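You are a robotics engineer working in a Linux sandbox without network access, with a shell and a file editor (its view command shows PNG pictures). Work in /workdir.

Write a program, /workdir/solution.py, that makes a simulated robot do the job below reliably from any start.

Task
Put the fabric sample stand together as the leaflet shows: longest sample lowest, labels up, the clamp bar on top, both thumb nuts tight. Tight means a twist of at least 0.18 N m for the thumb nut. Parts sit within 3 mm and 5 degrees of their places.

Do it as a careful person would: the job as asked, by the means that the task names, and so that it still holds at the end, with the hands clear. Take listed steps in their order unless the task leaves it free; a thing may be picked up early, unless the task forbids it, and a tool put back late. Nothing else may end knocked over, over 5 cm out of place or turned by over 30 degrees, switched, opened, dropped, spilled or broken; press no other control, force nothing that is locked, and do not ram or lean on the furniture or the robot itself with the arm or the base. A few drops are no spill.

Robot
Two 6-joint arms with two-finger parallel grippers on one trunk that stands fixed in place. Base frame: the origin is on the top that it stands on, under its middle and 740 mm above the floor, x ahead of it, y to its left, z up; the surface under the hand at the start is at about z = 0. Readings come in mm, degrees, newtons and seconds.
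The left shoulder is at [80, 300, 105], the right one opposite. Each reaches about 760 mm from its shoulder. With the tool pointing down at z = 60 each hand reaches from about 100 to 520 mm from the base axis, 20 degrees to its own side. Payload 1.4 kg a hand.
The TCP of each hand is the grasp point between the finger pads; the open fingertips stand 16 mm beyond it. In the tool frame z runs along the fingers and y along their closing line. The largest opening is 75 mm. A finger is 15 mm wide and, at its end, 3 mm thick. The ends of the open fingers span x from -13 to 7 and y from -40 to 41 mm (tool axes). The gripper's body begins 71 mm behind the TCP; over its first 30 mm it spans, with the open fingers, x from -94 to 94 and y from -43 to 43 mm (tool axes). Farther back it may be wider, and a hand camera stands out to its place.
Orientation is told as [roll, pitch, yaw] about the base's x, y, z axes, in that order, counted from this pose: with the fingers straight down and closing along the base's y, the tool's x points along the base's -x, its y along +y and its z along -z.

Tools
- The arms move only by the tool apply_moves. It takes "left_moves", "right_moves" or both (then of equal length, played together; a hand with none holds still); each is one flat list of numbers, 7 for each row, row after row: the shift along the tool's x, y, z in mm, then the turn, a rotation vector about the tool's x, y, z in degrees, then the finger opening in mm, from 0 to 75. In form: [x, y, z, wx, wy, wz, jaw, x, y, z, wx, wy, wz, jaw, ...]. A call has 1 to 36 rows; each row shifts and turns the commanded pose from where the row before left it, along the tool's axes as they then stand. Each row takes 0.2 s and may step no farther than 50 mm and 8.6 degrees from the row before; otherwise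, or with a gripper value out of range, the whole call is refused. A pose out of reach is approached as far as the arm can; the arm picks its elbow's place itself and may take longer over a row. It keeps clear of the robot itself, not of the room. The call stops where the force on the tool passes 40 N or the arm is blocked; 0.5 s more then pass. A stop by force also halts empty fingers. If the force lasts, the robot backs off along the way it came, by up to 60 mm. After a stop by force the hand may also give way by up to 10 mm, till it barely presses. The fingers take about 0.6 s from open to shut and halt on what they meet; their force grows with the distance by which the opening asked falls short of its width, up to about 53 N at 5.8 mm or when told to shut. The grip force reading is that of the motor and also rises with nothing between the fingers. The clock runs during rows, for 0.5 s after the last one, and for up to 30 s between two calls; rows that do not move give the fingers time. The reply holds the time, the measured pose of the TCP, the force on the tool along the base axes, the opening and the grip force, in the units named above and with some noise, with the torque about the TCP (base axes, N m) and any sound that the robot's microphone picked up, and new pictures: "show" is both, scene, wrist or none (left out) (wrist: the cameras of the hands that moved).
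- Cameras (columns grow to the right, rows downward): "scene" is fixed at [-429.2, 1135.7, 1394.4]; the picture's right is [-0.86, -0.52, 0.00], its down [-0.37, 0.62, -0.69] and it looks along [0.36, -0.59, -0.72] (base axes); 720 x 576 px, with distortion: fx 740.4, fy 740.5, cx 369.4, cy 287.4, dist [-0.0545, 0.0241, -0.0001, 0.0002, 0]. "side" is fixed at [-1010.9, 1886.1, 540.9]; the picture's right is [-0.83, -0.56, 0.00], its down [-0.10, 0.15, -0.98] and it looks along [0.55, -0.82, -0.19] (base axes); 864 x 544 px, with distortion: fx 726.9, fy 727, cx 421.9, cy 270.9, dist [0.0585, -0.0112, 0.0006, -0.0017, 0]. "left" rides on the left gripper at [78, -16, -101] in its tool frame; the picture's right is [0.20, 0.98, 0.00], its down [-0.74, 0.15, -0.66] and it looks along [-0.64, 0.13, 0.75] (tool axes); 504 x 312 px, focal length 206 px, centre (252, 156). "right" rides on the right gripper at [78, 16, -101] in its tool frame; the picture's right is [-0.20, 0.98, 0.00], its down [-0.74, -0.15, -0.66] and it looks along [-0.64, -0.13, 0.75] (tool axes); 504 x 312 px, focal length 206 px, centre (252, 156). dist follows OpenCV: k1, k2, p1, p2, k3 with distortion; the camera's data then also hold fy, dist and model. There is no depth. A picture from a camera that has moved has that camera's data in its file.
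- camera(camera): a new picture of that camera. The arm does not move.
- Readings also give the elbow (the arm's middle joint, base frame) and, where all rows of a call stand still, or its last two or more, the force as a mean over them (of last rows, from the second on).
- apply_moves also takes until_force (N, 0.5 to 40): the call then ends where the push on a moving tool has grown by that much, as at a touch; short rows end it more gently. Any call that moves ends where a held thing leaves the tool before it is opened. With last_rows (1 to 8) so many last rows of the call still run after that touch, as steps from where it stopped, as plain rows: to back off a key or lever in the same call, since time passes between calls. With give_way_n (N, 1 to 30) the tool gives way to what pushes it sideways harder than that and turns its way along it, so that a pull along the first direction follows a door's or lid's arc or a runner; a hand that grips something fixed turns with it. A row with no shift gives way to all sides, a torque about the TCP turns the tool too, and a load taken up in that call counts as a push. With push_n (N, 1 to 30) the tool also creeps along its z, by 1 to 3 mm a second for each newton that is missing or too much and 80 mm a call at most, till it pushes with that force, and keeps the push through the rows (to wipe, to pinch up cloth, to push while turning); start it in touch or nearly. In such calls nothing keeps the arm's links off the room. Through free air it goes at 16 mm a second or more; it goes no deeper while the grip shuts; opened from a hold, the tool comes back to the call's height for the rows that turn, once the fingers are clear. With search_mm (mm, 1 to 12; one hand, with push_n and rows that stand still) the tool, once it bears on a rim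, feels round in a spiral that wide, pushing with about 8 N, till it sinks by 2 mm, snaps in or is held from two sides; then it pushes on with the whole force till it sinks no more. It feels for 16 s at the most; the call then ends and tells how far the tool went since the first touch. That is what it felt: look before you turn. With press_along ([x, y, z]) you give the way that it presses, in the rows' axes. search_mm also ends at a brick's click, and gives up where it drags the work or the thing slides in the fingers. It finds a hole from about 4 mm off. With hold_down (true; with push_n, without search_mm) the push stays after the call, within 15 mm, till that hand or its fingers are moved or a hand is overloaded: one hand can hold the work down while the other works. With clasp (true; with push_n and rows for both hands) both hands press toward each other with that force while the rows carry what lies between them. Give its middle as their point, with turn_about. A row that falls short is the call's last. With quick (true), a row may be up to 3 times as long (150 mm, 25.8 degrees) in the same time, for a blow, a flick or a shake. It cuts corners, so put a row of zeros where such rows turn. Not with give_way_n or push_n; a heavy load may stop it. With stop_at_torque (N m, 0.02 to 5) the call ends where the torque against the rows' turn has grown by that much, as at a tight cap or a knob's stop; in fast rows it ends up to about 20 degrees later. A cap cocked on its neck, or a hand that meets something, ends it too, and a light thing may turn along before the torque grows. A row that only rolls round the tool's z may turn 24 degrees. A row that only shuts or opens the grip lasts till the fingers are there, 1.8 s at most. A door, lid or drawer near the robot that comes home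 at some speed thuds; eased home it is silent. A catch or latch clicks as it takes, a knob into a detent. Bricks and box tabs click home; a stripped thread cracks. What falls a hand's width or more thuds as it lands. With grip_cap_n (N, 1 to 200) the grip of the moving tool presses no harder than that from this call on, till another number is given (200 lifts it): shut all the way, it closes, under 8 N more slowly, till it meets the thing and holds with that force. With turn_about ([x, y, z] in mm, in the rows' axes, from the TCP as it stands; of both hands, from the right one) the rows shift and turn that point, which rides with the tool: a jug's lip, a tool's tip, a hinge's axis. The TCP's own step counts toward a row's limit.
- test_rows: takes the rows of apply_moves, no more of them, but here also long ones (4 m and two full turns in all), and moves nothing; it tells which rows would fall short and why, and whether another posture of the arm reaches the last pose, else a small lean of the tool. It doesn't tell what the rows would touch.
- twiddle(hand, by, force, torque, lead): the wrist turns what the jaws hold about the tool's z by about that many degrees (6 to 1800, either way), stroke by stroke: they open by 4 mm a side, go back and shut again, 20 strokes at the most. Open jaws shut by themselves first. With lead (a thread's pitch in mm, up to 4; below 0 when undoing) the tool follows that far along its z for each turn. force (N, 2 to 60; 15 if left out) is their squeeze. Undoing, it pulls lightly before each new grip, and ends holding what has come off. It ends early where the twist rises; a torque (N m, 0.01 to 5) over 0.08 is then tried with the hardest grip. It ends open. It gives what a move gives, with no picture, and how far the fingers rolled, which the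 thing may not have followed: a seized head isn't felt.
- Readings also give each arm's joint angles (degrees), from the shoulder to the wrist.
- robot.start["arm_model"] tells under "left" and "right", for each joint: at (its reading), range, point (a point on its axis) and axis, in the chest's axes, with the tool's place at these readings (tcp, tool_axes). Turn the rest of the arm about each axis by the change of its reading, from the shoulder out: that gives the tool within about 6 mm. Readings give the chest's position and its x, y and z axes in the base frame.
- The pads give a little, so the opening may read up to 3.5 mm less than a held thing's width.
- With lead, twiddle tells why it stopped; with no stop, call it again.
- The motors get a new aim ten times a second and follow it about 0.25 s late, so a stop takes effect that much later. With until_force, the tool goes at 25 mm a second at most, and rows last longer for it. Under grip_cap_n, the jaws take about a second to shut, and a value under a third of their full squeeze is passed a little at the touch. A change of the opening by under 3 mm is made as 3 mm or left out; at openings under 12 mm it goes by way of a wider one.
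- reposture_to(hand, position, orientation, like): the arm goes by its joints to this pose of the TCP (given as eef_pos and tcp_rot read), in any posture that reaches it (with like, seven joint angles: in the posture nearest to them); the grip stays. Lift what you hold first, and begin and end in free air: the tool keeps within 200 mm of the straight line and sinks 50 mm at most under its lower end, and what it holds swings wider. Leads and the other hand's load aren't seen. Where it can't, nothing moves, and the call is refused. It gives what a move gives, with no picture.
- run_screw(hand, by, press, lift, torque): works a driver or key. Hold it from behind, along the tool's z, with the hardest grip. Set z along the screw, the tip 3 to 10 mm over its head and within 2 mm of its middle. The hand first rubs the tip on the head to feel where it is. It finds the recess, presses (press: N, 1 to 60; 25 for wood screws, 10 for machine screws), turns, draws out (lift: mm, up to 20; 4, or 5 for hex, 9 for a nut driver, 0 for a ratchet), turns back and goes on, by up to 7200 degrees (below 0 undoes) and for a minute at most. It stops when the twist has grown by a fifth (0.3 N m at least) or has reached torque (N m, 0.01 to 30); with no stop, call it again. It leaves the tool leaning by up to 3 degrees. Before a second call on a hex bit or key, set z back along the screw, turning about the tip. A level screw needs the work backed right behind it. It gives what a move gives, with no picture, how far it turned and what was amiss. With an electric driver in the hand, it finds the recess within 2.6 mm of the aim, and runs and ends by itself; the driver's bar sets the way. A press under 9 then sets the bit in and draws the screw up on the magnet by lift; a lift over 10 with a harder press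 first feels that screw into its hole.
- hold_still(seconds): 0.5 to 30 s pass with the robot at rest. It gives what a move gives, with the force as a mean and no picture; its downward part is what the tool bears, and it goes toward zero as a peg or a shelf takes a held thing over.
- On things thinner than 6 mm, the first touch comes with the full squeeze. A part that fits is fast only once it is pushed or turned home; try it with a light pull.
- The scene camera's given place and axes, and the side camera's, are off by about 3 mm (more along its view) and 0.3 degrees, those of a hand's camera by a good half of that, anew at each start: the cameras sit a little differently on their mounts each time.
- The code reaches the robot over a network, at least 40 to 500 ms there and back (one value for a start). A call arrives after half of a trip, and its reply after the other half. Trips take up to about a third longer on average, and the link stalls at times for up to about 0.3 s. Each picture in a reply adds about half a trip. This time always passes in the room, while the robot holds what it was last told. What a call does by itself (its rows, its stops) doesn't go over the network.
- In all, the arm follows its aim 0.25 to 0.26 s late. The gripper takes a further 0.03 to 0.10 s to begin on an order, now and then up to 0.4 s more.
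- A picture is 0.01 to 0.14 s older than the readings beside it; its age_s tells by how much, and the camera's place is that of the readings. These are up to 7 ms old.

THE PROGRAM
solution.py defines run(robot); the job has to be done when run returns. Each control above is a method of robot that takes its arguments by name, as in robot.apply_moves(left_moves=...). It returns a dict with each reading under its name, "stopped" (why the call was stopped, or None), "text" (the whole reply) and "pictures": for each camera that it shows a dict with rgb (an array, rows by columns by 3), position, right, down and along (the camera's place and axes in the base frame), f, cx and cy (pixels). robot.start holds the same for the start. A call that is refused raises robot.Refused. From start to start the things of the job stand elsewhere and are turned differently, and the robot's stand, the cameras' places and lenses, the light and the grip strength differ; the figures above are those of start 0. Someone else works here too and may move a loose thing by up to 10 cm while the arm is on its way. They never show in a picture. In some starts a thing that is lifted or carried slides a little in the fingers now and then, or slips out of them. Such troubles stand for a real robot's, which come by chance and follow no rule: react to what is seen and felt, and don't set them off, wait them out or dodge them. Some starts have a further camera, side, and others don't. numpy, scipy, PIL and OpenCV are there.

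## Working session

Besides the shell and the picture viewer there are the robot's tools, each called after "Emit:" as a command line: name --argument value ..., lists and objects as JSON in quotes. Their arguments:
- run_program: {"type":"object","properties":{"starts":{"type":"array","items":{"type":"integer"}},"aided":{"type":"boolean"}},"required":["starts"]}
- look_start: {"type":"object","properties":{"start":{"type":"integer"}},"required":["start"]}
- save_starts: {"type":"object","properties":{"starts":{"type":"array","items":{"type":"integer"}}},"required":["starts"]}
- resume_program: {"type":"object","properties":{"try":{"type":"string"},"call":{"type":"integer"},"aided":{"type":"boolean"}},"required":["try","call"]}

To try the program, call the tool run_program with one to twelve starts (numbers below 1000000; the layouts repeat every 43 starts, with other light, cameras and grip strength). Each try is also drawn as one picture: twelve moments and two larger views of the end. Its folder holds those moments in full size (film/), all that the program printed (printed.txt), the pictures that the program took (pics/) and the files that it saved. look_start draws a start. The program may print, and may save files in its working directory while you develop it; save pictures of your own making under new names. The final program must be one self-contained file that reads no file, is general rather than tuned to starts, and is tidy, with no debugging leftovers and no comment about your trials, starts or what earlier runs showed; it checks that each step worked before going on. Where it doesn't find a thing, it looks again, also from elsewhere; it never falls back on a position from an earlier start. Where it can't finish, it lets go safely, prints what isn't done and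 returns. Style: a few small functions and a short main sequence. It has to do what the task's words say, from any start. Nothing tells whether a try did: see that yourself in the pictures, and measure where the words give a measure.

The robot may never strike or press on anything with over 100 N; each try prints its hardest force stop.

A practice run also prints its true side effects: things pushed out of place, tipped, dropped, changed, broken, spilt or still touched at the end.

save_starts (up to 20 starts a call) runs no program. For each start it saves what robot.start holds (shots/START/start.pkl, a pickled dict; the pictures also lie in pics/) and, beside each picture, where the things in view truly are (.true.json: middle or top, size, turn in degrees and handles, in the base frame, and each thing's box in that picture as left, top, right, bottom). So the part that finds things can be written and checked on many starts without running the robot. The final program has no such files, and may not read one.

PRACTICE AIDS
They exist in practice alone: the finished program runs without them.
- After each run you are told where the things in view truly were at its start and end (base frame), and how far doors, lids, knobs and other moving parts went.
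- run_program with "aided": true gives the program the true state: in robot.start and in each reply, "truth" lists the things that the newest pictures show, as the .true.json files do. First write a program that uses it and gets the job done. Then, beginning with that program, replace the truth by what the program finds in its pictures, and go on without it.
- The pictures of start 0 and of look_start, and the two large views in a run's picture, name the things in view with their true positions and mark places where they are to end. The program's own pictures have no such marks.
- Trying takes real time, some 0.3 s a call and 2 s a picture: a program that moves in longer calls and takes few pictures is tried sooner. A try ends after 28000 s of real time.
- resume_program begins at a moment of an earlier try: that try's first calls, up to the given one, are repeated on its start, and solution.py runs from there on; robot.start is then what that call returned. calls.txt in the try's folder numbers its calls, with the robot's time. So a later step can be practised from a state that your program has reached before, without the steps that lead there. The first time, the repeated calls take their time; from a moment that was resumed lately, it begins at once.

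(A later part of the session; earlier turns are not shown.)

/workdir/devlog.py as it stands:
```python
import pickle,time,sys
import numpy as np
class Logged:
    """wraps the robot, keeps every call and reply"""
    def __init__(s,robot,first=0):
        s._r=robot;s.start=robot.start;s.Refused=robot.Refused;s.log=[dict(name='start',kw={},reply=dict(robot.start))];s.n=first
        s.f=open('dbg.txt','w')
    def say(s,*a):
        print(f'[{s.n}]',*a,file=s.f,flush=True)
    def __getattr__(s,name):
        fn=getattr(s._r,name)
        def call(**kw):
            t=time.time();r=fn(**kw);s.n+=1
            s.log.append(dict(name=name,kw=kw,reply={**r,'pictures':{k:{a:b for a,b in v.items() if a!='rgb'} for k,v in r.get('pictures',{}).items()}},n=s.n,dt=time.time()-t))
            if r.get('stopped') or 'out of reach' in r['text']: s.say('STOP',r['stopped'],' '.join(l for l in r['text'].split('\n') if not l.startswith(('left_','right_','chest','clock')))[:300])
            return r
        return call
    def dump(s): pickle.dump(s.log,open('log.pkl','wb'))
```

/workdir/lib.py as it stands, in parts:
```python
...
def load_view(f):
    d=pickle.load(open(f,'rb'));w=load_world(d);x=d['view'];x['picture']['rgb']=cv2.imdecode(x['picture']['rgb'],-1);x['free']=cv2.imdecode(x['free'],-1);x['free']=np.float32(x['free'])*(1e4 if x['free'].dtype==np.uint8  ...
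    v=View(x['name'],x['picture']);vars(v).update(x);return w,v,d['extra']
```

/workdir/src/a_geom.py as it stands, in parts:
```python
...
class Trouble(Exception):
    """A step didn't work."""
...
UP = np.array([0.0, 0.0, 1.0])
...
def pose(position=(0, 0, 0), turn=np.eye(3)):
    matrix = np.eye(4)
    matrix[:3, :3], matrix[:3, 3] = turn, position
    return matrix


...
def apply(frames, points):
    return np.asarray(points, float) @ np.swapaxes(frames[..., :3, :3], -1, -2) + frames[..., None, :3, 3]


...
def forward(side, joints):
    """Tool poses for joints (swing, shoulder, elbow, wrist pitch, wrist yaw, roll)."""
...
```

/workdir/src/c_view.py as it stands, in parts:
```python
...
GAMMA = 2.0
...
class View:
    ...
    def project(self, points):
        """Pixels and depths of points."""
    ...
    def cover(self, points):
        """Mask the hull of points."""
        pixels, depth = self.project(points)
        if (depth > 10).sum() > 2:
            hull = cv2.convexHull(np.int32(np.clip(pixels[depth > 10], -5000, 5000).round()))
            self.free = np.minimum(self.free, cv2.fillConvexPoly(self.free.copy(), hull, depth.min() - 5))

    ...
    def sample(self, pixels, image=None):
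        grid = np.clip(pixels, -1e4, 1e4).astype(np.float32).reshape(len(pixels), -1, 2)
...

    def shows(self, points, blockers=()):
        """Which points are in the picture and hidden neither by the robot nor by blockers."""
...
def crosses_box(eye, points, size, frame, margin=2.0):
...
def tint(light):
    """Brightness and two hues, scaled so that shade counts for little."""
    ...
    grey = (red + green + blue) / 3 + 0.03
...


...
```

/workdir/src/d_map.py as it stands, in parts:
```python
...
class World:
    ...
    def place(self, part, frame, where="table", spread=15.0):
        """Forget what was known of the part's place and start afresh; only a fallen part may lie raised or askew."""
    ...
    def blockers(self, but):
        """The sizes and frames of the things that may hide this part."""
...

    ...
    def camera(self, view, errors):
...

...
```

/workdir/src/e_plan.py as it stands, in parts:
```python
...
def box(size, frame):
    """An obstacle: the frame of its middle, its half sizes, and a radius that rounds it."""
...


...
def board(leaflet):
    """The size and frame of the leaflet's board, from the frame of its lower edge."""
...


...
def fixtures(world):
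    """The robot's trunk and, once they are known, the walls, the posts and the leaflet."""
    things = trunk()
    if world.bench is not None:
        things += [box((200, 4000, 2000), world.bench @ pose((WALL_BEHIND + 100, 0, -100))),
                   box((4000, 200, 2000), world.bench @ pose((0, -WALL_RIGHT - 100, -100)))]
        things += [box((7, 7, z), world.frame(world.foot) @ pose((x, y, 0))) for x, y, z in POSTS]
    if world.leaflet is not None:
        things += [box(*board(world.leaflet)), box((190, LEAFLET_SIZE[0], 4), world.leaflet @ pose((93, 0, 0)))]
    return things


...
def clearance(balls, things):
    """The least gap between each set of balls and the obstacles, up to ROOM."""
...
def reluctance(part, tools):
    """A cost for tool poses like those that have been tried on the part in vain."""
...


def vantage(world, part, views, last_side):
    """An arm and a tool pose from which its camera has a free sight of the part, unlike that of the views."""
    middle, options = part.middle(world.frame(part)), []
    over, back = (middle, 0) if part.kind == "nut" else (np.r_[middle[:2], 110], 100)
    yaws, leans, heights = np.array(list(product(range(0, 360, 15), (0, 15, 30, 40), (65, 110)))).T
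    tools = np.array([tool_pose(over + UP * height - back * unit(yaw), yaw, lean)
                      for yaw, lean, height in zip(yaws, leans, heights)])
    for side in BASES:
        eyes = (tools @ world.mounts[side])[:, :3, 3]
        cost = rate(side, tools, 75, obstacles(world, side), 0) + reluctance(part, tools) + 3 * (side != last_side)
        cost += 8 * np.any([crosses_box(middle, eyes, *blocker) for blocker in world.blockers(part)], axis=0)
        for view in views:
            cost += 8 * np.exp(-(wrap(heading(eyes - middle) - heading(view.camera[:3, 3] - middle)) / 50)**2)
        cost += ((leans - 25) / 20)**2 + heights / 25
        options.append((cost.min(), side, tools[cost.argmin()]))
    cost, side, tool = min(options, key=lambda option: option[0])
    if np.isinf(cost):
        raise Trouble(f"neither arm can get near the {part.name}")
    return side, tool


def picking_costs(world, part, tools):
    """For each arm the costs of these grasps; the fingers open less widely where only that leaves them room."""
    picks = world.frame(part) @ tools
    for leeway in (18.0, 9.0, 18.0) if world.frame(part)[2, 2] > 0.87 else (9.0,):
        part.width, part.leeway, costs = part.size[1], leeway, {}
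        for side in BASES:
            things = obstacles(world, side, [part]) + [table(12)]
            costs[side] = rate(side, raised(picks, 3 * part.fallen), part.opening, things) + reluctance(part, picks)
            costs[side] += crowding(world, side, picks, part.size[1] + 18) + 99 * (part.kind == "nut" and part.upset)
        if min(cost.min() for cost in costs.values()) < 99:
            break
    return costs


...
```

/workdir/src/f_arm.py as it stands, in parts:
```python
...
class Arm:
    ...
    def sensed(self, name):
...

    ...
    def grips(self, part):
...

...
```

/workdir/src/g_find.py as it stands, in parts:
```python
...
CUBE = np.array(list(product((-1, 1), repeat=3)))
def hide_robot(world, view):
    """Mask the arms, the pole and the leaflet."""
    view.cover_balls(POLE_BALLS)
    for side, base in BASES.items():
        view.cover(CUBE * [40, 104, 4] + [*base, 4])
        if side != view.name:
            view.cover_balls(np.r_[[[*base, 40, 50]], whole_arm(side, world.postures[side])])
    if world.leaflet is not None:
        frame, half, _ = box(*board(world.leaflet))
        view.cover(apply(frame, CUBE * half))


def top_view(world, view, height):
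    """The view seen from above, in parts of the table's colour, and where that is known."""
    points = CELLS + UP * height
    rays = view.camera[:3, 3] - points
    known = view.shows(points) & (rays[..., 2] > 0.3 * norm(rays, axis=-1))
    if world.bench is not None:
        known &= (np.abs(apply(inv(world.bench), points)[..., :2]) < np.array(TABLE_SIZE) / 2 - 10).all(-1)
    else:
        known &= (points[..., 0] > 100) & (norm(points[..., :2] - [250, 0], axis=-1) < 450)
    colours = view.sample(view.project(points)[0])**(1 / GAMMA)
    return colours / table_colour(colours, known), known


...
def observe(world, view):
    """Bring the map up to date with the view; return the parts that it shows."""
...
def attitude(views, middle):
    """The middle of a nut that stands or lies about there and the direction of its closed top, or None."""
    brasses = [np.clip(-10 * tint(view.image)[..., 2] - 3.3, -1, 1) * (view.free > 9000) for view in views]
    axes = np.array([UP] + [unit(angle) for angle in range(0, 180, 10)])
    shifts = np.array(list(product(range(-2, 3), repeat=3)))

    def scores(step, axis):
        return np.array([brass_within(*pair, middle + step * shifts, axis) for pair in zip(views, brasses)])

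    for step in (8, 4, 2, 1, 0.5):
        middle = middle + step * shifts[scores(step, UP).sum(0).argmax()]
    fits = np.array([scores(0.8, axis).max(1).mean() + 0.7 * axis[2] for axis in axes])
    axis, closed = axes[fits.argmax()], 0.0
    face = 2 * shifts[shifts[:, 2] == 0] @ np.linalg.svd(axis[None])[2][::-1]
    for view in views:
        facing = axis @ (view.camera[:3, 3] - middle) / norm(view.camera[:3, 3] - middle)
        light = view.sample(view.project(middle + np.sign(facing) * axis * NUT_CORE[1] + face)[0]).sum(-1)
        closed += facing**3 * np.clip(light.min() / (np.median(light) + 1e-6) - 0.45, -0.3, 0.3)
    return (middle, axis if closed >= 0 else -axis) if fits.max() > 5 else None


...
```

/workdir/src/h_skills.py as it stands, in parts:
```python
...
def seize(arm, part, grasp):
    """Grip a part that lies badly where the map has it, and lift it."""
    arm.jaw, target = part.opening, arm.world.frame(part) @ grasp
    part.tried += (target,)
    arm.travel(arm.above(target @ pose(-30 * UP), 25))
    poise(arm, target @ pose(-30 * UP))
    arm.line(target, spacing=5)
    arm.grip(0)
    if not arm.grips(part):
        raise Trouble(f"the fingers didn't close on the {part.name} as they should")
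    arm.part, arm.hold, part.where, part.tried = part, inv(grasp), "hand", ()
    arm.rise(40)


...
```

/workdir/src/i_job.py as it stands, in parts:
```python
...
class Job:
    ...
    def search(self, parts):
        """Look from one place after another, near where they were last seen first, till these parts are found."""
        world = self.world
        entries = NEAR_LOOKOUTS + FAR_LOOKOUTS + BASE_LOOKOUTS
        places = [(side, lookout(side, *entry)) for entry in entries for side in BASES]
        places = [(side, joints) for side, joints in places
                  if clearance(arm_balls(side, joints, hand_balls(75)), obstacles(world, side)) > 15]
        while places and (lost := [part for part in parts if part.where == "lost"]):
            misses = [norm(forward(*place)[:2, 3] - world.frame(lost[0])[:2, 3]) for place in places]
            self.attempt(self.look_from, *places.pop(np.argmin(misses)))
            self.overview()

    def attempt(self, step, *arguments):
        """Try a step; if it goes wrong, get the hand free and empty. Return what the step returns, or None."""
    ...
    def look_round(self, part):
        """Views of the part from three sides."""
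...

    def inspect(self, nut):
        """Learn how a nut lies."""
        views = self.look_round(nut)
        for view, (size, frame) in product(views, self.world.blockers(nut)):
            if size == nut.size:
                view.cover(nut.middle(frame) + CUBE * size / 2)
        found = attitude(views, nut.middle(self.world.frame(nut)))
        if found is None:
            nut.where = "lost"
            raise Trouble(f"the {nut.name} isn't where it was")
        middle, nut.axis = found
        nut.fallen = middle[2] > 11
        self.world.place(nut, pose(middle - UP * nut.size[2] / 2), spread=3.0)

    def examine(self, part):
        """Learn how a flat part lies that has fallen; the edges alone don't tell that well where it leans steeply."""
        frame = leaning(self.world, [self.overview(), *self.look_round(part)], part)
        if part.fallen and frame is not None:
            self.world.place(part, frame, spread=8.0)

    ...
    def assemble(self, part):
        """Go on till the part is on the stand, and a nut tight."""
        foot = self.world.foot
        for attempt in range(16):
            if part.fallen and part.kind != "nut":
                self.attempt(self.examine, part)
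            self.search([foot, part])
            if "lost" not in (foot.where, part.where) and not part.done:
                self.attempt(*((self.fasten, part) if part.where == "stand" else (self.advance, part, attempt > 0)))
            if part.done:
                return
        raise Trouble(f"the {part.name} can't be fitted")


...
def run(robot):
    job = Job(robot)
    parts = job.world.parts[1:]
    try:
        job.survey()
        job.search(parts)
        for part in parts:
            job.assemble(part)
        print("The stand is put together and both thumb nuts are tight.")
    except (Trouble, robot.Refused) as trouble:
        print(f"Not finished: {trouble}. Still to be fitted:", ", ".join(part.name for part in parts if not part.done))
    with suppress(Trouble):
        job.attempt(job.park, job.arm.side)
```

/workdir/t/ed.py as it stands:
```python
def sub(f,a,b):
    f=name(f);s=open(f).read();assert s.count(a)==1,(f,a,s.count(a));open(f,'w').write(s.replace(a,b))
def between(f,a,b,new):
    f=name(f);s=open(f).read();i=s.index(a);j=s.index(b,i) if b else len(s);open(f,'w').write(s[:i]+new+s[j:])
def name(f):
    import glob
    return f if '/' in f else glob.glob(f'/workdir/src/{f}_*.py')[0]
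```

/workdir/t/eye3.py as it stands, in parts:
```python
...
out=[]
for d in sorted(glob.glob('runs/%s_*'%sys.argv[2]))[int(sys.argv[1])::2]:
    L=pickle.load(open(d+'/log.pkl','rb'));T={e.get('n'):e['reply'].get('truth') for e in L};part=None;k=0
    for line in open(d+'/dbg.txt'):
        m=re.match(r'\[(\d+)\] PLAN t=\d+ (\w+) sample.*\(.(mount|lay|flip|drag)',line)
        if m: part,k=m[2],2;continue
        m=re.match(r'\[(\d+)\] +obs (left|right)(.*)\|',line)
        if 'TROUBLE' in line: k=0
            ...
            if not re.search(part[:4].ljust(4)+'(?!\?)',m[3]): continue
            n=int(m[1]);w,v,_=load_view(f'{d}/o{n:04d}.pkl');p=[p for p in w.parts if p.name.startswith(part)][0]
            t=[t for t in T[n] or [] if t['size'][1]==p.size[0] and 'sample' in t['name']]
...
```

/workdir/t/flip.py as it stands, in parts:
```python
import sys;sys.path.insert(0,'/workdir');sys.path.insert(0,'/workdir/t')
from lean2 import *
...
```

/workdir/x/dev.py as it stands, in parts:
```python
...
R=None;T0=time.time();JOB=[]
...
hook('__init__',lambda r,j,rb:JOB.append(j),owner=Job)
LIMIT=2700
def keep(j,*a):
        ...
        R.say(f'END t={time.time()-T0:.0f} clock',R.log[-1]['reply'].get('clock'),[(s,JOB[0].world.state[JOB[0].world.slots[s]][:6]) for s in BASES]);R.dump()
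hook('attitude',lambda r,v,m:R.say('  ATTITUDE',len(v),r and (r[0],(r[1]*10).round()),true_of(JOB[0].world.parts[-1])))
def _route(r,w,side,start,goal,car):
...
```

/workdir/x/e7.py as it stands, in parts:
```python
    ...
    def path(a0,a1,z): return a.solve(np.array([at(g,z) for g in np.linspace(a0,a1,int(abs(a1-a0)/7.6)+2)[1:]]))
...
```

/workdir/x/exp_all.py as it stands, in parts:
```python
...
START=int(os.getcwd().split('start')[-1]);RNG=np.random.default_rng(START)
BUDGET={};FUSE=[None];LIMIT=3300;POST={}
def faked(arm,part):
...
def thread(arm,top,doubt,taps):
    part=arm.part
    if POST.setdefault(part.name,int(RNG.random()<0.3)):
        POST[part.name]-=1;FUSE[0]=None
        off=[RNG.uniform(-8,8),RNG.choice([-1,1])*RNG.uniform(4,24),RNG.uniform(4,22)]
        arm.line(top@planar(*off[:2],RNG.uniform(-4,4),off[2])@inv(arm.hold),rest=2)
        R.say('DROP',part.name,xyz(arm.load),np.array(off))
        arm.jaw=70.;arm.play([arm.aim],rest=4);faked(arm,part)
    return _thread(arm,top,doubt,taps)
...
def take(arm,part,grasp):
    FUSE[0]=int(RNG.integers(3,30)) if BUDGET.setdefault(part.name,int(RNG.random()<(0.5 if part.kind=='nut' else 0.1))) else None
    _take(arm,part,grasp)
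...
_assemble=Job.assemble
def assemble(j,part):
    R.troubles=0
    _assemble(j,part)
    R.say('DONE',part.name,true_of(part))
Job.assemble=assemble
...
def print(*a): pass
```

View /workdir/v/m.png

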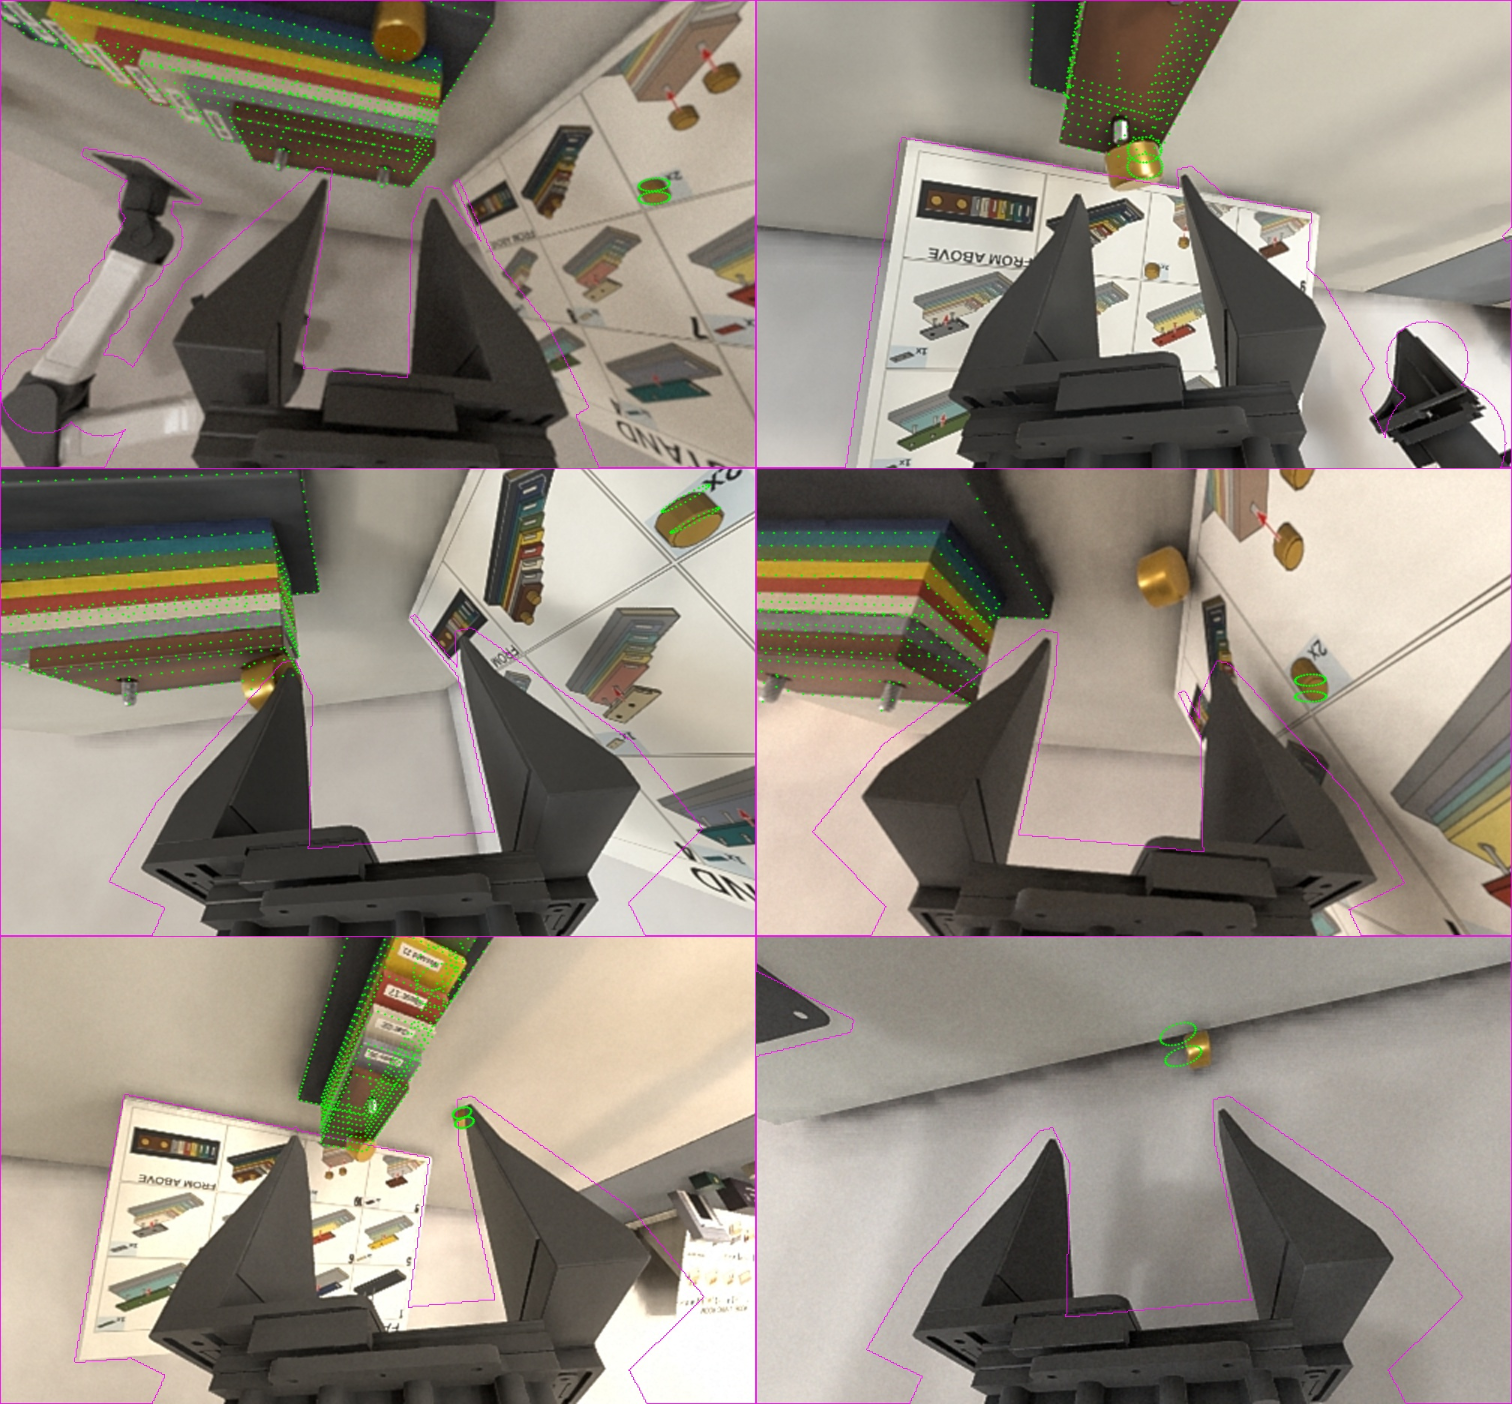

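```bash
cd /workdir; export OMP_NUM_THREADS=1 OPENBLAS_NUM_THREADS=1; cat > /tmp/e2.py <<'E'
import sys;sys.path.insert(0,'/workdir/t')
from ed import *
sub('g','''        view.cover(apply(frame, CUBE * half))
''','''        for tile in product([0], range(-5, 6, 2), range(-5, 6, 2)):
            view.cover(apply(frame, (CUBE + tile) * half / [1, 6, 6]))
''')
sub('g','''    colours = view.sample(view.project(points)[0])**(1 / GAMMA)
    return colours / table_colour''','''    if world.leaflet is not None:
        known[known] = ~crosses_box(view.camera[:3, 3], (points - 3 * rays)[known], *board(world.leaflet))
    colours = view.sample(view.project(points)[0])**(1 / GAMMA)
    return colours / table_colour''')
sub('g','''    brasses = [np.clip(-10 * tint(view.image)[..., 2] - 3.3, -1, 1) * (view.free > 9000) for view in views]
''','''    brasses = [np.clip(-10 * tint(view.image)[..., 2] - 3.3, -1, 1) * (view.free > view.project(middle)[1] + 45)
               for view in views]
''')
sub('e','''99 * (part.kind == "nut" and part.upset)
''','''99 * unfit
''')
sub('e','''    picks = world.frame(part) @ tools
    for leeway in''','''    picks, unfit = world.frame(part) @ tools, part.kind == "nut" and (part.upset or part.fallen)
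    for leeway in''')
sub('h','''    if not arm.grips(part):
        raise Trouble(f"the fingers didn't close on the {part.name} as they should")
    arm.part, arm.hold, part.where, part.tried = part, inv(grasp)''','''    if not 0.5 < arm.sensed("width") / part.width < 1.2:
        raise Trouble(f"the fingers didn't close on the {part.name} as they should")
    part.width = arm.sensed("width") + 1.2
    arm.part, arm.hold, part.where, part.tried = part, inv(grasp)''')
between('i','    def inspect','    def examine','''    def inspect(self, nut):
        """Learn how a nut lies."""
        world, views = self.world, self.look_round(nut)
        for view, (size, frame) in product(views, world.blockers(nut)):
            if size == nut.size:
                view.cover(nut.middle(frame) + CUBE * size / 2)
        middle, axis = attitude(views, nut.middle(world.frame(nut)))
        if axis is None or clearance(np.c_[[middle], 4], [box(*blocker) for blocker in world.blockers(nut)]) < 0:
            nut.where = "lost"
            raise Trouble(f"the {nut.name} isn't where it was")
        nut.axis, nut.fallen = axis, middle[2] > 11
        world.place(nut, pose(middle - UP * nut.size[2] / 2), spread=3.0)

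''')
sub('g','''    """The middle of a nut that stands or lies about there and the direction of its closed top, or None."""''',
'''    """The middle of a nut about there and the direction of its closed top; that is None where no nut shows."""''')
sub('g','''    return (middle, axis if closed >= 0 else -axis) if fits.max() > 5 else None''','''    return middle, np.copysign(1, closed) * axis if fits.max() > 5 else None''')
sub('e','''    if np.isinf(cost):
        raise Trouble(f"neither arm can get near''','''    if np.isinf(cost):
        part.where = "lost"
        raise Trouble(f"neither arm can get near''')
sub('i','''            if part.fallen and part.kind != "nut":
                self.attempt(self.examine, part)
''','''            if part.fallen and (part.kind != "nut" or part.where == "lost"):
                self.attempt(self.inspect if part.kind == "nut" else self.examine, part)
''')
sub('i','''            misses = [norm(forward(*place)[:2, 3] - world.frame(lost[0])[:2, 3]) for place in places]
            self.attempt(self.look_from, *places.pop(np.argmin(misses)))
''','''            part, tools = lost[0], np.array([forward(*place) for place in places])
            best = np.argmin(norm((tools - world.frame(part))[:, :2, 3], axis=1) / 200 + reluctance(part, tools))
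            part.tried += (tools[best],) * part.fallen
            self.attempt(self.look_from, *places.pop(best))
''')
sub('x/dev.py',"r and (r[0],(r[1]*10).round())","(r[0],r[1] is not None and (r[1]*10).round())")
E
python3 /tmp/e2.py; awk 'length>120{print FILENAME": "FNR}' src/*.py
grep -h -A0 "ATTITUDE" runs/043_*/dbg.txt | wc -l
cat > t/att2.py <<'E'
import sys,re;sys.path.insert(0,'/workdir')
from lib import *
for d in sorted(glob.glob('runs/%s_*'%sys.argv[2]))[int(sys.argv[1])::2]:
    obs=[]
    for line in open(d+'/dbg.txt'):
        m=re.match(r'\[(\d+)\] +obs (left|right)',line)
        if m: obs.append(int(m[1]))
        if 'ATTITUDE' in line:
            T=eval(line[line.rindex('[(['):]) if '[([' in line else []
            views=[]
            for n in obs[-3:]:
                w,v,_=load_view(f'{d}/o{n:04d}.pkl');nut=[p for p in w.parts if p.kind=='nut' and not p.done][0]
                if not views: m0=nut.middle(w.frame(nut))
                observe(w,v);views.append(v)
            m0=nut.middle(w.frame(nut))
            t=min(T,key=lambda t:norm(t[0]-m0))
            for view,(size,frame) in product(views,w.blockers(nut)):
                if size==nut.size: view.cover(nut.middle(frame)+CUBE*size/2)
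            mid,ax=attitude(views,m0)
            bad=clearance(np.c_[[mid],4],[box(*b) for b in w.blockers(nut)])<0
            print(d[-3:],obs[-1],'true',t[0],t[2],'map off',round(norm(m0-t[0])),'fit',(mid-t[0]).round(1),ax if ax is None else ax.round(1),'BAD'*int(bad),'| old',' '.join(line.split('ATTITUDE 3')[1].split('[([')[0].replace('array','').split()))
E
(timeout 500 python3 -W ignore t/att2.py 0 043 > /tmp/a0 & timeout 500 python3 -W ignore t/att2.py 1 043 > /tmp/a1; wait) 2>&1 | tail -5; cat /tmp/a0 /tmp/a1 | cut -c1-170
```

```text
61
513 454 true [529.0, 61.0, 14.0] 90 map off 55 fit [-6.4 -7.7  6.3] [-0. -0. -1.]  | old None
513 465 true [529.0, 61.0, 14.0] 90 map off 1 fit [ 1.6 -0.1 -3. ] [0. 0. 1.]  | old (([530.5, 60.8, 10.7]), ([ 0., 0., 10.]))
513 479 true [529.0, 61.0, 14.0] 90 map off 7 fit [ 0.4 -0.8 -3.7] [0. 0. 1.]  | old (([528.4, 60.7, 11.3]), ([ 0., 0., 10.]))
515 719 true [169.0, 192.0, 9.0] 0 map off 3 fit [-1.5 -2.6 -1.2] [0. 0. 1.]  | old (([167.5, 189.4, 7.8]), ([ 0., 0., 10.]))
515 736 true [169.0, 192.0, 9.0] 0 map off 4 fit [-1.9 -3.2 -2.2] [0. 0. 1.]  | old (([167.1, 188.8, 6.8]), ([ 0., 0., 10.]))
527 454 true [410.0, 163.0, 29.0] 0 map off 2 fit [-1.2  0.4 -0.7] [0. 0. 1.]  | old (([408.8, 163.4, 28.3]), ([ 0., 0., 10.]))
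527 471 true [409.0, 157.0, 29.0] 0 map off 7 fit [-1.4  1.5  0.3] [0. 0. 1.]  | old (([407.6, 158.5, 29.3]), ([ 0., 0., 10.]))
527 486 true [409.0, 157.0, 29.0] 0 map off 3 fit [-1.1  2.3  0.1] None  | old None
527 497 true [409.0, 157.0, 29.0] 0 map off 2 fit [-1.7  1.7  1.4] [0. 0. 1.]  | old (([407.3, 158.7, 30.4]), ([ 0., 0., 10.]))
538 432 true [509.0, -304.0, 14.0] 90 map off 4 fit [ 1.1 -1.2 -2.3] [-0.5 -0.9 -0. ]  | old (([ 510.1, -305.2, 11.7]), ([-5., -9., -0.]))
538 449 true [290.0, -95.0, 9.0] 0 map off 1 fit [-0.7 -0.8 -0.8] [0. 0. 1.]  | old (([289.3, -96.3, 8.2]), ([ 0., 0., 10.]))
538 493 true [383.0, -74.0, 9.0] 180 map off 2 fit [-0.9 -2.  -0.8] [-0. -0. -1.]  | old (([382. , -76. , 8.2]), ([ -0., -0., -10.]))
538 510 true [289.0, 75.0, 14.0] 90 map off 2 fit [-0.9 -1.4 -0.1] [0.8 0.6 0. ]  | old (([287.6, 73.6, 13.9]), ([8., 6., 0.]))
538 527 true [314.0, -96.0, 9.0] 0 map off 2 fit [-1.6 -1.6 -1.1] [0. 0. 1.]  | old (([312.4, -97.6, 7.9]), ([ 0., 0., 10.]))
514 515 true [457.0, -71.0, 100.0] 40 map off 88 fit [ 32.7  23.8 -56.5] None  | old None
514 526 true [457.0, -71.0, 100.0] 40 map off 158 fit [-154.6    0.2  -47. ] [0. 0. 1.] BAD | old (([302.9, -71.8, 53. ]), ([ 0., 0., 10.]))
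514 541 true [457.0, -71.0, 100.0] 41 map off 161 fit [-153.1    6.2  -53.5] [0. 0. 1.] BAD | old (([303.9, -64.8, 46.5]), ([ 0., 0., 10.]))
514 556 true [457.0, -72.0, 100.0] 41 map off 162 fit [-155.6    5.2  -58. ] [-0. -0. -1.] BAD | old (([300.9, -67.3, 42. ]), ([ -0., -0., -10.]))
517 356 true [492.0, 64.0, 9.0] 0 map off 2 fit [-1.6 -0.3 -1.2] [0. 0. 1.]  | old (([490.9, 63.2, 7.3]), ([ 0., 0., 10.]))
517 398 true [102.0, 182.0, 9.0] 0 map off 1 fit [-0.4 -0.2 -1.2] [0. 0. 1.]  | old (([101.6, 181.8, 7.8]), ([ 0., 0., 10.]))
517 429 true [95.0, 183.0, 9.0] 0 map off 2 fit [ 0.6  0.1 -2.6] [0. 0. 1.]  | old (([ 95.6, 183.1, 6.4]), ([ 0., 0., 10.]))
517 448 true [292.0, 73.0, 9.0] 0 map off 2 fit [-1.3  0.6 -1. ] [0. 0. 1.]  | old (([290.7, 73.6, 8. ]), ([ 0., 0., 10.]))
530 583 true [442.0, 91.0, 9.0] 0 map off 2 fit [ 0.3 -1.6 -1.4] [0. 0. 1.]  | old (([442.3, 89.4, 7.6]), ([ 0., 0., 10.]))
530 649 true [518.0, -233.0, 9.0] 0 map off 3 fit [-0.8 -2.2 -1. ] [0. 0. 1.]  | old (([ 517.2, -235.2, 8. ]), ([ 0., 0., 10.]))
534 339 true [147.0, -143.0, 9.0] 0 map off 1 fit [-1.2 -0.3 -0.7] [0. 0. 1.]  | old (([ 145.8, -143.3, 8.3]), ([ 0., 0., 10.]))
534 391 true [460.0, -67.0, 100.0] 33 map off 2 fit [-1.2  0.1 -1.8] [0. 0. 1.]  | old (([458.8, -65.9, 99.7]), ([ 0., 0., 10.]))
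534 410 true [458.0, -65.0, 99.0] 31 map off 5 fit [-2.5  0.7  0.3] [0. 0. 1.]  | old (([455. , -63.3, 99.8]), ([ 0., 0., 10.]))
553 325 true [290.0, 95.0, 9.0] 0 map off 2 fit [-1.5  0.2 -1.1] [0. 0. 1.]  | old (([288.5, 95.2, 7.9]), ([ 0., 0., 10.]))
553 356 true [278.0, -315.0, 14.0] 90 map off 5 fit [-3.3  0.3 -3.3] [ 0.9 -0.3 -0. ]  | old (([ 274.7, -314.7, 10.7]), ([ 9., -3., -0.]))
553 373 true [355.0, -77.0, 9.0] 0 map off 2 fit [-1.2 -0.5 -1.7] [0. 0. 1.]  | old (([353.8, -77.5, 7.3]), ([ 0., 0., 10.]))
553 418 true [534.0, 100.0, 9.0] 0 map off 3 fit [-1.3 -1.8 -1.4] [0. 0. 1.]  | old (([532.7, 98.2, 7.6]), ([ 0., 0., 10.]))
```

```bash
cd /workdir; export OMP_NUM_THREADS=1 OPENBLAS_NUM_THREADS=1; python3 - <<'E'
import sys;sys.path.insert(0,'/workdir/t')
from ed import *
sub('g','for step in (8, 4, 2, 1, 0.5):','for step in (8, 8, 4, 2, 1, 0.5):')
sub('i','axis, middle[2] > 11','axis, middle[2] > 10')
E
for s in 515 517 530 534 553 538; do echo "=== $s"; awk '/DONE clamp/{f=1} f' runs/043_start$s/dbg.txt | grep -E "DROP|PLAN|TROUBLE|HELD-BAD|  grip|DONE" | sed 's/  */ /g; s/\[ /[/g; s/array//g; s/thumb nut//' | cut -c1-135 | head -24; done
```

```text
=== 515
[670] DONE clamp bar [([385.0, 21.0, 81.0], -90.0, 180)]
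[670] PLAN t=2294 first  [271.7 232. -0. 0.1] ('mount', 'left', 0.5, ([0.5, -0.9, 0. , 120. ]), 20, ([100. , 0. , 91.5, 15. ]))
[679] grip 26.1 58.6 tip [271.9 231.8 1.8] F [-0.5, -0.6, 7.0] M [0.01, 0.06, 0.03]
[690] DONE first  [([133.0, 194.0, 9.0], 175.0, 0), ([415.0, 20.0, 100.0], -164.0, 0)]
[690] PLAN t=2320 second  [131.1 191.2 -0. 0.1] ('mount', 'right', 2.6, ([-1.4, 0.4, 0. , -15. ]), 28, ([42. , 0. , 91.5, -120. ]))
[700] grip 25.8 59.1 tip [130.1 192.4 3.3] F [-0.3, -0.7, -0.1] M [-0.05, -0.03, -0.01]
[703] DROP second  [172.3 187.8 42. -17.7]
[704] TROUBLE dropped secon
[719] PLAN t=2361 second  [167.5 189.4 0. 0. ] ('mount', 'right', 0.4, ([-0.3, 1. , 0. , -75. ]), 20, ([42. , 0. , 91.5, -60. ]))
[726] grip 25.8 59.3 tip [166.3 189. 2.5] F [1.5, -0.6, 3.2] M [-0.01, 0.01, -0.01]
[727] HELD-BAD d [0.5 0.2 0.4 0. -0. 0. ] [16. 0.4] holes 0 tip [0.2 -0.2 2. ] load [166.4 189. 0.4 0. ] [([169.0, 192.0, 9.0], 157.0, 
[727] TROUBLE the fingers didn't close on the second  as they should
[736] PLAN t=2382 second  [167.1 188.8 0. 0. ] ('mount', 'right', 0.5, ([0.6, 0.4, 0. , -150. ]), 15, ([42. , 0. , 91.5, 15. ]))
[743] grip 25.8 59.0 tip [166.9 187.3 1.6] F [1.0, 0.9, -0.2] M [0.01, 0.02, 0.0]
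[755] DONE second  [([357.0, 20.0, 100.0], 174.0, 0), ([415.0, 20.0, 100.0], -164.0, 0)]
=== 517
[333] DONE clamp bar [([435.0, -30.0, 81.0], 90.0, 0)]
[333] PLAN t=1076 first  [501.4 55.4 -0. 0.2] ('mount', 'left', 0.9, ([1.2, -1.2, 0. , 135. ]), 33, ([100. , 0. , 91.5, 0. ]))
[342] grip 25.5 51.0 tip [502.2 54.9 3.9] F [-1.7, 1.0, 2.9] M [0.03, -0.02, -0.03]
[344] DROP first  [498.2 59.3 27.5 0.8]
[345] TROUBLE dropped first
[356] PLAN t=1132 first  [490.9 63.2 0. 0. ] ('mount', 'left', 0.9, ([1.4, -0.8, 0. , 150. ]), 33, ([100. , 0. , 91.5, -15. ]))
[363] grip 26.2 50.7 tip [492.9 62.6 3.8] F [-1.3, -0.3, 2.8] M [0.05, 0.01, -0.02]
[378] DONE first  [([102.0, 182.0, 9.0], 171.0, 0), ([465.0, -30.0, 100.0], 49.0, 0)]
[378] PLAN t=1172 second  [101.3 182.5 0. -0.2] ('mount', 'right', 4.0, ([-0.8, 0.8, 0. , -45. ]), 24, ([42. , 0. , 91.5, -90. ]))
[387] TROUBLE the right arm was stopped: out of reach
[398] PLAN t=1215 second  [101.6 181.8 0. 0. ] ('mount', 'right', 5.3, ([-0.9, 1.6, 0. , -60. ]), 38, ([42. , 0. , 91.5, -75. ]))
[409] grip 25.9 51.1 tip [99.3 183.7 5. ] F [0.0, 0.1, 0.8] M [-0.09, -0.02, 0.01]
[411] TROUBLE the right arm was stopped: out of reach
[412] DROP second  [94.6 182.6 87. 2.5]
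[413] TROUBLE dropped secon
[429] PLAN t=1298 second  [95.6 183.1 0. 0. ] ('turn', 'left', 11.8, ([-0.7, 1.2, 5.7, 120. ]), 28, ([292. , 75. , 5.9, 60.7]))
[435] grip 25.2 51.4 tip [96. 183.3 5.3] F [0.3, -1.8, 3.4] M [-0.11, 0.03, 0.01]
[448] PLAN t=1340 second  [290.7 73.6 0. 0. ] ('mount', 'right', 0.2, ([0.5, 0.9, 0. , -120. ]), 20, ([42. , 0. , 91.5, -15. ]))
[457] grip 25.5 50.4 tip [290.3 74.3 2.6] F [-0.4, -2.2, 3.6] M [0.0, -0.04, -0.05]
[470] DONE second  [([407.0, -30.0, 100.0], -148.0, 0), ([465.0, -30.0, 100.0], 49.0, 0)]
=== 530
[560] DONE clamp bar [([436.0, -177.0, 81.0], 91.0, 0)]
[560] PLAN t=1753 first  [446.5 93. 0. -0. ] ('mount', 'right', 0.6, ([1., 1., 0., -135.]), 28, ([100. , 0. , 91.5, -30. ]))
[567] grip 26.1 52.3 tip [447.2 95.4 4.2] F [0.0, 0.0, 5.4] M [-0.02, 0.09, -0.01]
[569] DROP first  [443.7 91.4 16.6 -0. ]
[570] TROUBLE dropped first
[583] PLAN t=1784 first  [442.3 89.4 0. 0. ] ('mount', 'right', 0.5, ([0.8, 0.8, 0. , -135. ]), 24, ([100. , 0. , 91.5, -30. ]))
[592] grip 26.1 52.5 tip [441.7 89.4 3.5] F [0.9, 1.2, 1.1] M [-0.07, -0.01, -0.01]
[623] DONE first  [([465.0, -177.0, 100.0], 78.0, 0), ([249.0, 123.0, 9.0], -81.0, 0)]
[623] PLAN t=1851 second  [248.3 122.4 -0. 0.1] ('mount', 'right', 0.1, ([0.4, 0.6, 0. , -120. ]), 15, ([42. , 0. , 91.5, -45. ]))
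[630] grip 25.7 52.1 tip [248.2 124. 3.8] F [-0.2, 0.0, 4.3] M [0.0, -0.02, -0.05]
[634] DROP second  [519.4 -140.5 160.8 -66.8]
[635] TROUBLE dropped secon
[649] PLAN t=1891 second  [517.2 -235.2 0. 0. ] ('mount', 'right', 1.4, ([0.4, 0. , 0. , 180. ]), 8, ([42. , 0. , 91.5, 15. ]))
[656] grip 25.7 51.9 tip [515.6 -234.4 1.2] F [1.4, -0.6, 3.5] M [0.0, 0.02, -0.04]
[675] DONE second  [([465.0, -177.0, 100.0], 78.0, 0), ([407.0, -177.0, 100.0], -175.0, 0)]
=== 534
[320] DONE clamp bar [([436.0, -102.0, 81.0], -44.0, 0)]
[320] PLAN t=1143 first  [146. -143.2 0. 0. ] ('mount', 'right', 1.0, ([-0.9, 0.5, 0. , -30. ]), 20, ([100. , 0. , 91.5, -165. ]))
[327] grip 25.8 56.1 tip [144.4 -142.9 3.6] F [1.6, -0.9, 5.9] M [-0.05, 0.01, 0.0]
[328] HELD-BAD d [-0.5 0.3 0.6 -0. -0.2 -0. ] [16. 0.4] holes 0 tip [-1.4 1.1 2.5] load [146.3 -143.7 0.6 0. ] [([147.0, -143.0, 9.0], 
[328] TROUBLE the fingers didn't close on the first  as they should
[339] PLAN t=1186 first  [145.8 -143.3 0. 0. ] ('mount', 'right', 1.1, ([0.8, 0. , 0. , 180. ]), 15, ([100. , 0. , 91.5, -15. ]))
[348] grip 25.8 55.6 tip [145.1 -143.9 2.8] F [-0.5, -0.3, 6.1] M [-0.12, 0.03, -0.02]
[354] DROP first  [457.6 -72.5 109.4 29.9] [7.9 6.3 13.2]
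[355] TROUBLE dropped first
[391] PLAN t=1365 first  [458.8 -65.9 91.4 0. ] ('mount', 'right', 0.7, ([0.9, 0.5, 0. , -150. ]), 20, ([100. , 0. , 91.5, -45. ]))
[398] grip 29.1 55.8 tip [461.8 -61.3 89.4] F [2.6, 1.6, 2.5] M [0.02, 0.02, -0.01]
[399] TROUBLE the fingers didn't close on the first  as they should
[410] PLAN t=1405 first  [455. -63.3 91.5 0. ] ('mount', 'right', 1.0, ([0.3, 1. , 0. , -105. ]), 20, ([100. , 0. , 91.5, -90. ]))
[416] TROUBLE the first  has been moved
[422] TROUBLE neither arm can get near the first 
[424] TROUBLE neither arm can get near the first 
[426] TROUBLE neither arm can get near the first 
[428] TROUBLE neither arm can get near the first 
[430] TROUBLE neither arm can get near the first 
[432] TROUBLE neither arm can get near the first 
[434] TROUBLE neither arm can get near the first 
[436] TROUBLE neither arm can get near the first 
[438] TROUBLE neither arm can get near the first 
[440] TROUBLE neither arm can get near the first 
=== 553
[308] DONE clamp bar [([436.0, 20.0, 81.0], -90.0, 0)]
[308] PLAN t=989 first  [125.9 242.7 0. -0.1] ('turn', 'left', 11.7, ([-1.9, 0.5, 6.1, 165.1]), 42, ([291. , 101.7, 5.9, 75.4]))
[312] grip 25.5 52.9 tip [125.5 240.6 15.3] F [7.2, 0.0, 12.7] M [-0.31, -0.95, 0.07]
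[325] PLAN t=1033 first  [288.5 95.2 0. 0. ] ('mount', 'left', 0.6, ([0.4, -1.4, 0. , 105. ]), 28, ([100. , 0. , 91.5, 45. ]))
[332] grip 25.7 53.0 tip [288.8 94.3 4.7] F [-1.7, 2.7, 7.0] M [0.07, 0.04, -0.03]
[339] DROP first  [419. -77.2 147.3 20.3]
[340] TROUBLE dropped first
[356] PLAN t=1134 first  [274.7 -314.7 0. 0. ] ('turn', 'right', 10.5, ([-1.4, 0.4, 5.7, 165. ]), 28, ([372.8, -75. , 11.2, 38.1]))
[360] grip 26.0 52.5 tip [272.5 -313.6 5.1] F [2.5, -0.5, -0.4] M [-0.01, 0.03, -0.01]
[373] PLAN t=1170 first  [353.8 -77.5 0. 0. ] ('mount', 'left', 0.6, ([1.2, -0.7, 0. , 150. ]), 28, ([100. , 0. , 91.5, 0. ]))
[382] grip 26.0 52.9 tip [355.6 -77.7 5.1] F [-1.8, -0.2, 3.9] M [0.06, -0.01, 0.03]
[397] DONE first  [([544.0, 92.0, 9.0], -90.0, 0), ([465.0, 20.0, 100.0], -153.0, 0)]
[397] PLAN t=1217 second  [542.4 90.9 0. 0.1] ('mount', 'left', 0.4, ([0.9, -0.5, 0. , 150. ]), 20, ([42. , 0. , 91.5, -15. ]))
[404] grip 26.0 52.9 tip [545.3 89.6 8.3] F [0.8, -0.4, 6.7] M [-0.07, 0.01, -0.05]
[406] DROP second  [544.9 91.2 35.2 0.1]
[407] TROUBLE dropped secon
[418] PLAN t=1262 second  [532.7 98.2 0. 0. ] ('mount', 'left', 0.3, ([0.7, -0.7, 0. , 135. ]), 20, ([42. , 0. , 91.5, 0. ]))
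[425] grip 25.5 53.1 tip [533. 97.8 4.5] F [2.0, -0.8, 2.5] M [0.0, 0.08, -0.01]
[437] DONE second  [([407.0, 20.0, 100.0], -90.0, 0), ([465.0, 20.0, 100.0], -153.0, 0)]
=== 538
[406] DONE clamp bar [([436.0, -180.0, 81.0], -90.0, 0)]
[406] PLAN t=1471 first  [147.4 -75.6 -0. -0. ] ('mount', 'right', 0.1, ([0.2, 0.7, 0. , -105. ]), 15, ([100. , 0. , 91.5, -60. ]))
[413] grip 26.0 57.0 tip [147.2 -74.8 1.3] F [-1.2, 0.0, 5.8] M [-0.01, -0.04, -0.08]
[420] DROP first  [499.3 -294.4 162.8 -72.3]
[421] TROUBLE dropped first
[432] PLAN t=1519 first  [510.1 -305.2 3.4 0. ] ('turn', 'right', 9.8, ([1. , 1.7, 6.1, -120. ]), 42, ([292. , -107.5, 11.2, 26.2]))
[436] grip 25.4 56.4 tip [509.7 -302.4 9.9] F [0.0, -1.4, 2.9] M [-0.01, 0.04, 0.0]
[449] PLAN t=1548 first  [289.3 -96.3 0. 0. ] ('mount', 'right', 0.1, ([0.4, 0.6, 0. , -120. ]), 15, ([100. , 0. , 91.5, -45. ]))
[456] grip 26.0 57.5 tip [290.2 -95.2 2.4] F [0.2, -0.1, 4.9] M [-0.06, -0.03, -0.04]
[468] DONE first  [([465.0, -180.0, 100.0], 48.0, 0), ([490.0, -92.0, 9.0], -126.0, 0)]
[468] PLAN t=1576 second  [488.9 -93.3 -0. 0.1] ('mount', 'right', 0.5, ([0.7, -0.2, 0. , 165. ]), 15, ([42. , 0. , 91.5, 30. ]))
[475] grip 25.6 57.6 tip [491. -92.5 5.8] F [0.7, -0.1, 4.6] M [-0.01, 0.07, -0.03]
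[479] DROP second  [354.7 21. 136.9 34.1]
[480] TROUBLE dropped secon
[493] PLAN t=1619 second  [382. -76. 0. 0.] ('turn', 'left', 21.5, ([1. , -1.7, 6.1, 120. ]), 42, ([295.8, 80.8, 13.1, -48.5]))
[497] grip 25.6 57.0 tip [382.3 -74.9 5.3] F [-1.0, 2.2, 1.2] M [0.03, 0.05, -0.01]
[510] PLAN t=1660 second  [287.6 73.6 5.6 0. ] ('turn', 'left', 9.6, ([-1. , -1. , 5.7, -135. ]), 28, ([318.9, -106.8, 11.2, -131.1]))
[514] grip 25.6 56.9 tip [288. 74.5 9.8] F [1.7, 1.4, 3.3] M [0.04, 0.01, -0.01]
[527] PLAN t=1690 second  [312.4 -97.6 0. 0. ] ('mount', 'right', 0.1, ([0.4, 0.6, 0. , -120. ]), 15, ([42. , 0. , 91.5, -45. ]))
[536] grip 25.8 56.8 tip [312.9 -95.9 1.7] F [-0.3, -1.5, 3.1] M [0.06, -0.01, -0.01]
[548] DONE second  [([465.0, -180.0, 100.0], 48.0, 0), ([407.0, -180.0, 100.0], 85.0, 0)]
```

```bash
cd /workdir; export OMP_NUM_THREADS=1 OPENBLAS_NUM_THREADS=1
python3 - <<'E'
s=open('x/exp_all.py').read()
s=s.replace("POST.setdefault(part.name,int(RNG.random()<0.3))","POST.setdefault(part.name,2*(part.kind=='nut'))")
s=s.replace("off=[RNG.uniform(-8,8),RNG.choice([-1,1])*RNG.uniform(4,24),RNG.uniform(4,22)]","off=[RNG.uniform(-6,6),RNG.choice([-1,1])*RNG.uniform(2,RNG.choice([9,9,40])),RNG.uniform(2,16)]")
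s=s.replace("int(RNG.random()<(0.5 if part.kind=='nut' else 0.1))","int(part.kind=='nut')")
s=s.replace("""    _assemble(j,part)
""","""    try: _assemble(j,part)
    except (Trouble,RuntimeError) as e:
        if part.kind!='nut' or time.time()-T0>LIMIT: raise
        part.where='gone';return R.say('GAVE UP',part.name,e)
""")
s=s.replace("LIMIT=3300","LIMIT=2700")
open('x/exp_nuts.py','w').write(s)
E
cat > /tmp/chk2.py <<'E'
import sys,re;sys.path.insert(0,'/workdir')
from lib import *
# the false sightings, and a sample of ordinary views, with the new masks
for s,n in ((527,499),(534,422),(513,494),(514,519),(514,504)):
    w,v,_=load_view(f'runs/043_start{s}/o{n:04d}.pkl');t=time.time();r=observe(w,v);p=w.parts[-2]
    print(s,n,[q.name[:4] for q in r],p.where,w.frame(p)[:3,3],round(time.time()-t,1))
import random;random.seed(1);k=d=0
for f in random.sample(sorted(glob.glob('runs/043_*/o*.pkl')),220):
    n=int(f[-8:-4]);line=[l for l in open(os.path.dirname(f)+'/dbg.txt') if re.match(r'\[%d\] +obs'%n,l)][0]
    old={x for x in line.split('|')[0].split()[6:] if not x.endswith('?')}
    w,v,_=load_view(f);new={q.name[:4].strip() for q in observe(w,v)};k+=1
    if new!=old: d+=1;print(f[-20:],v.name,'lost',old-new,'gained',new-old)
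print(k,d)
E
timeout 560 python3 /tmp/chk2.py
```

```text
527 499 ['clam', 'foot'] table [407.34 158.71  22.11] 1.0
534 422 ['clam', 'foot'] table [468.1  -14.21  36.83] 0.9
513 494 ['clam', 'foot', 'firs'] table [546.2   50.29   1.38] 0.5
514 519 ['clam', 'foot', 'firs'] table [299.61 -81.6   75.87] 0.9
514 504 ['clam', 'foot'] lost [459.75 -72.28 100.44] 1.1
3_start527/o0499.pkl left lost {'firs'} gained set()
3_start521/o0247.pkl scene lost {'red'} gained set()
3_start527/o0234.pkl left lost {'red'} gained {'foot'}
3_start517/o0354.pkl left lost set() gained {'clam'}
3_start513/o0465.pkl left lost {'firs'} gained set()
3_start533/o0420.pkl scene lost {'red'} gained set()
3_start527/o0227.pkl left lost {'beig'} gained set()
3_start527/o0281.pkl left lost {'red'} gained set()
3_start521/o0264.pkl left lost {'beig'} gained set()
3_start527/o0302.pkl right lost {'red'} gained set()
3_start515/o0530.pkl scene lost {'red'} gained set()
3_start515/o0553.pkl right lost {'red'} gained set()
3_start514/o0254.pkl right lost {'beig'} gained set()
3_start521/o0262.pkl scene lost {'red'} gained set()
3_start521/o0285.pkl right lost {'red'} gained set()
3_start527/o0225.pkl left lost {'firs'} gained {'beig'}
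3_start533/o0444.pkl scene lost {'red'} gained set()
220 17
```

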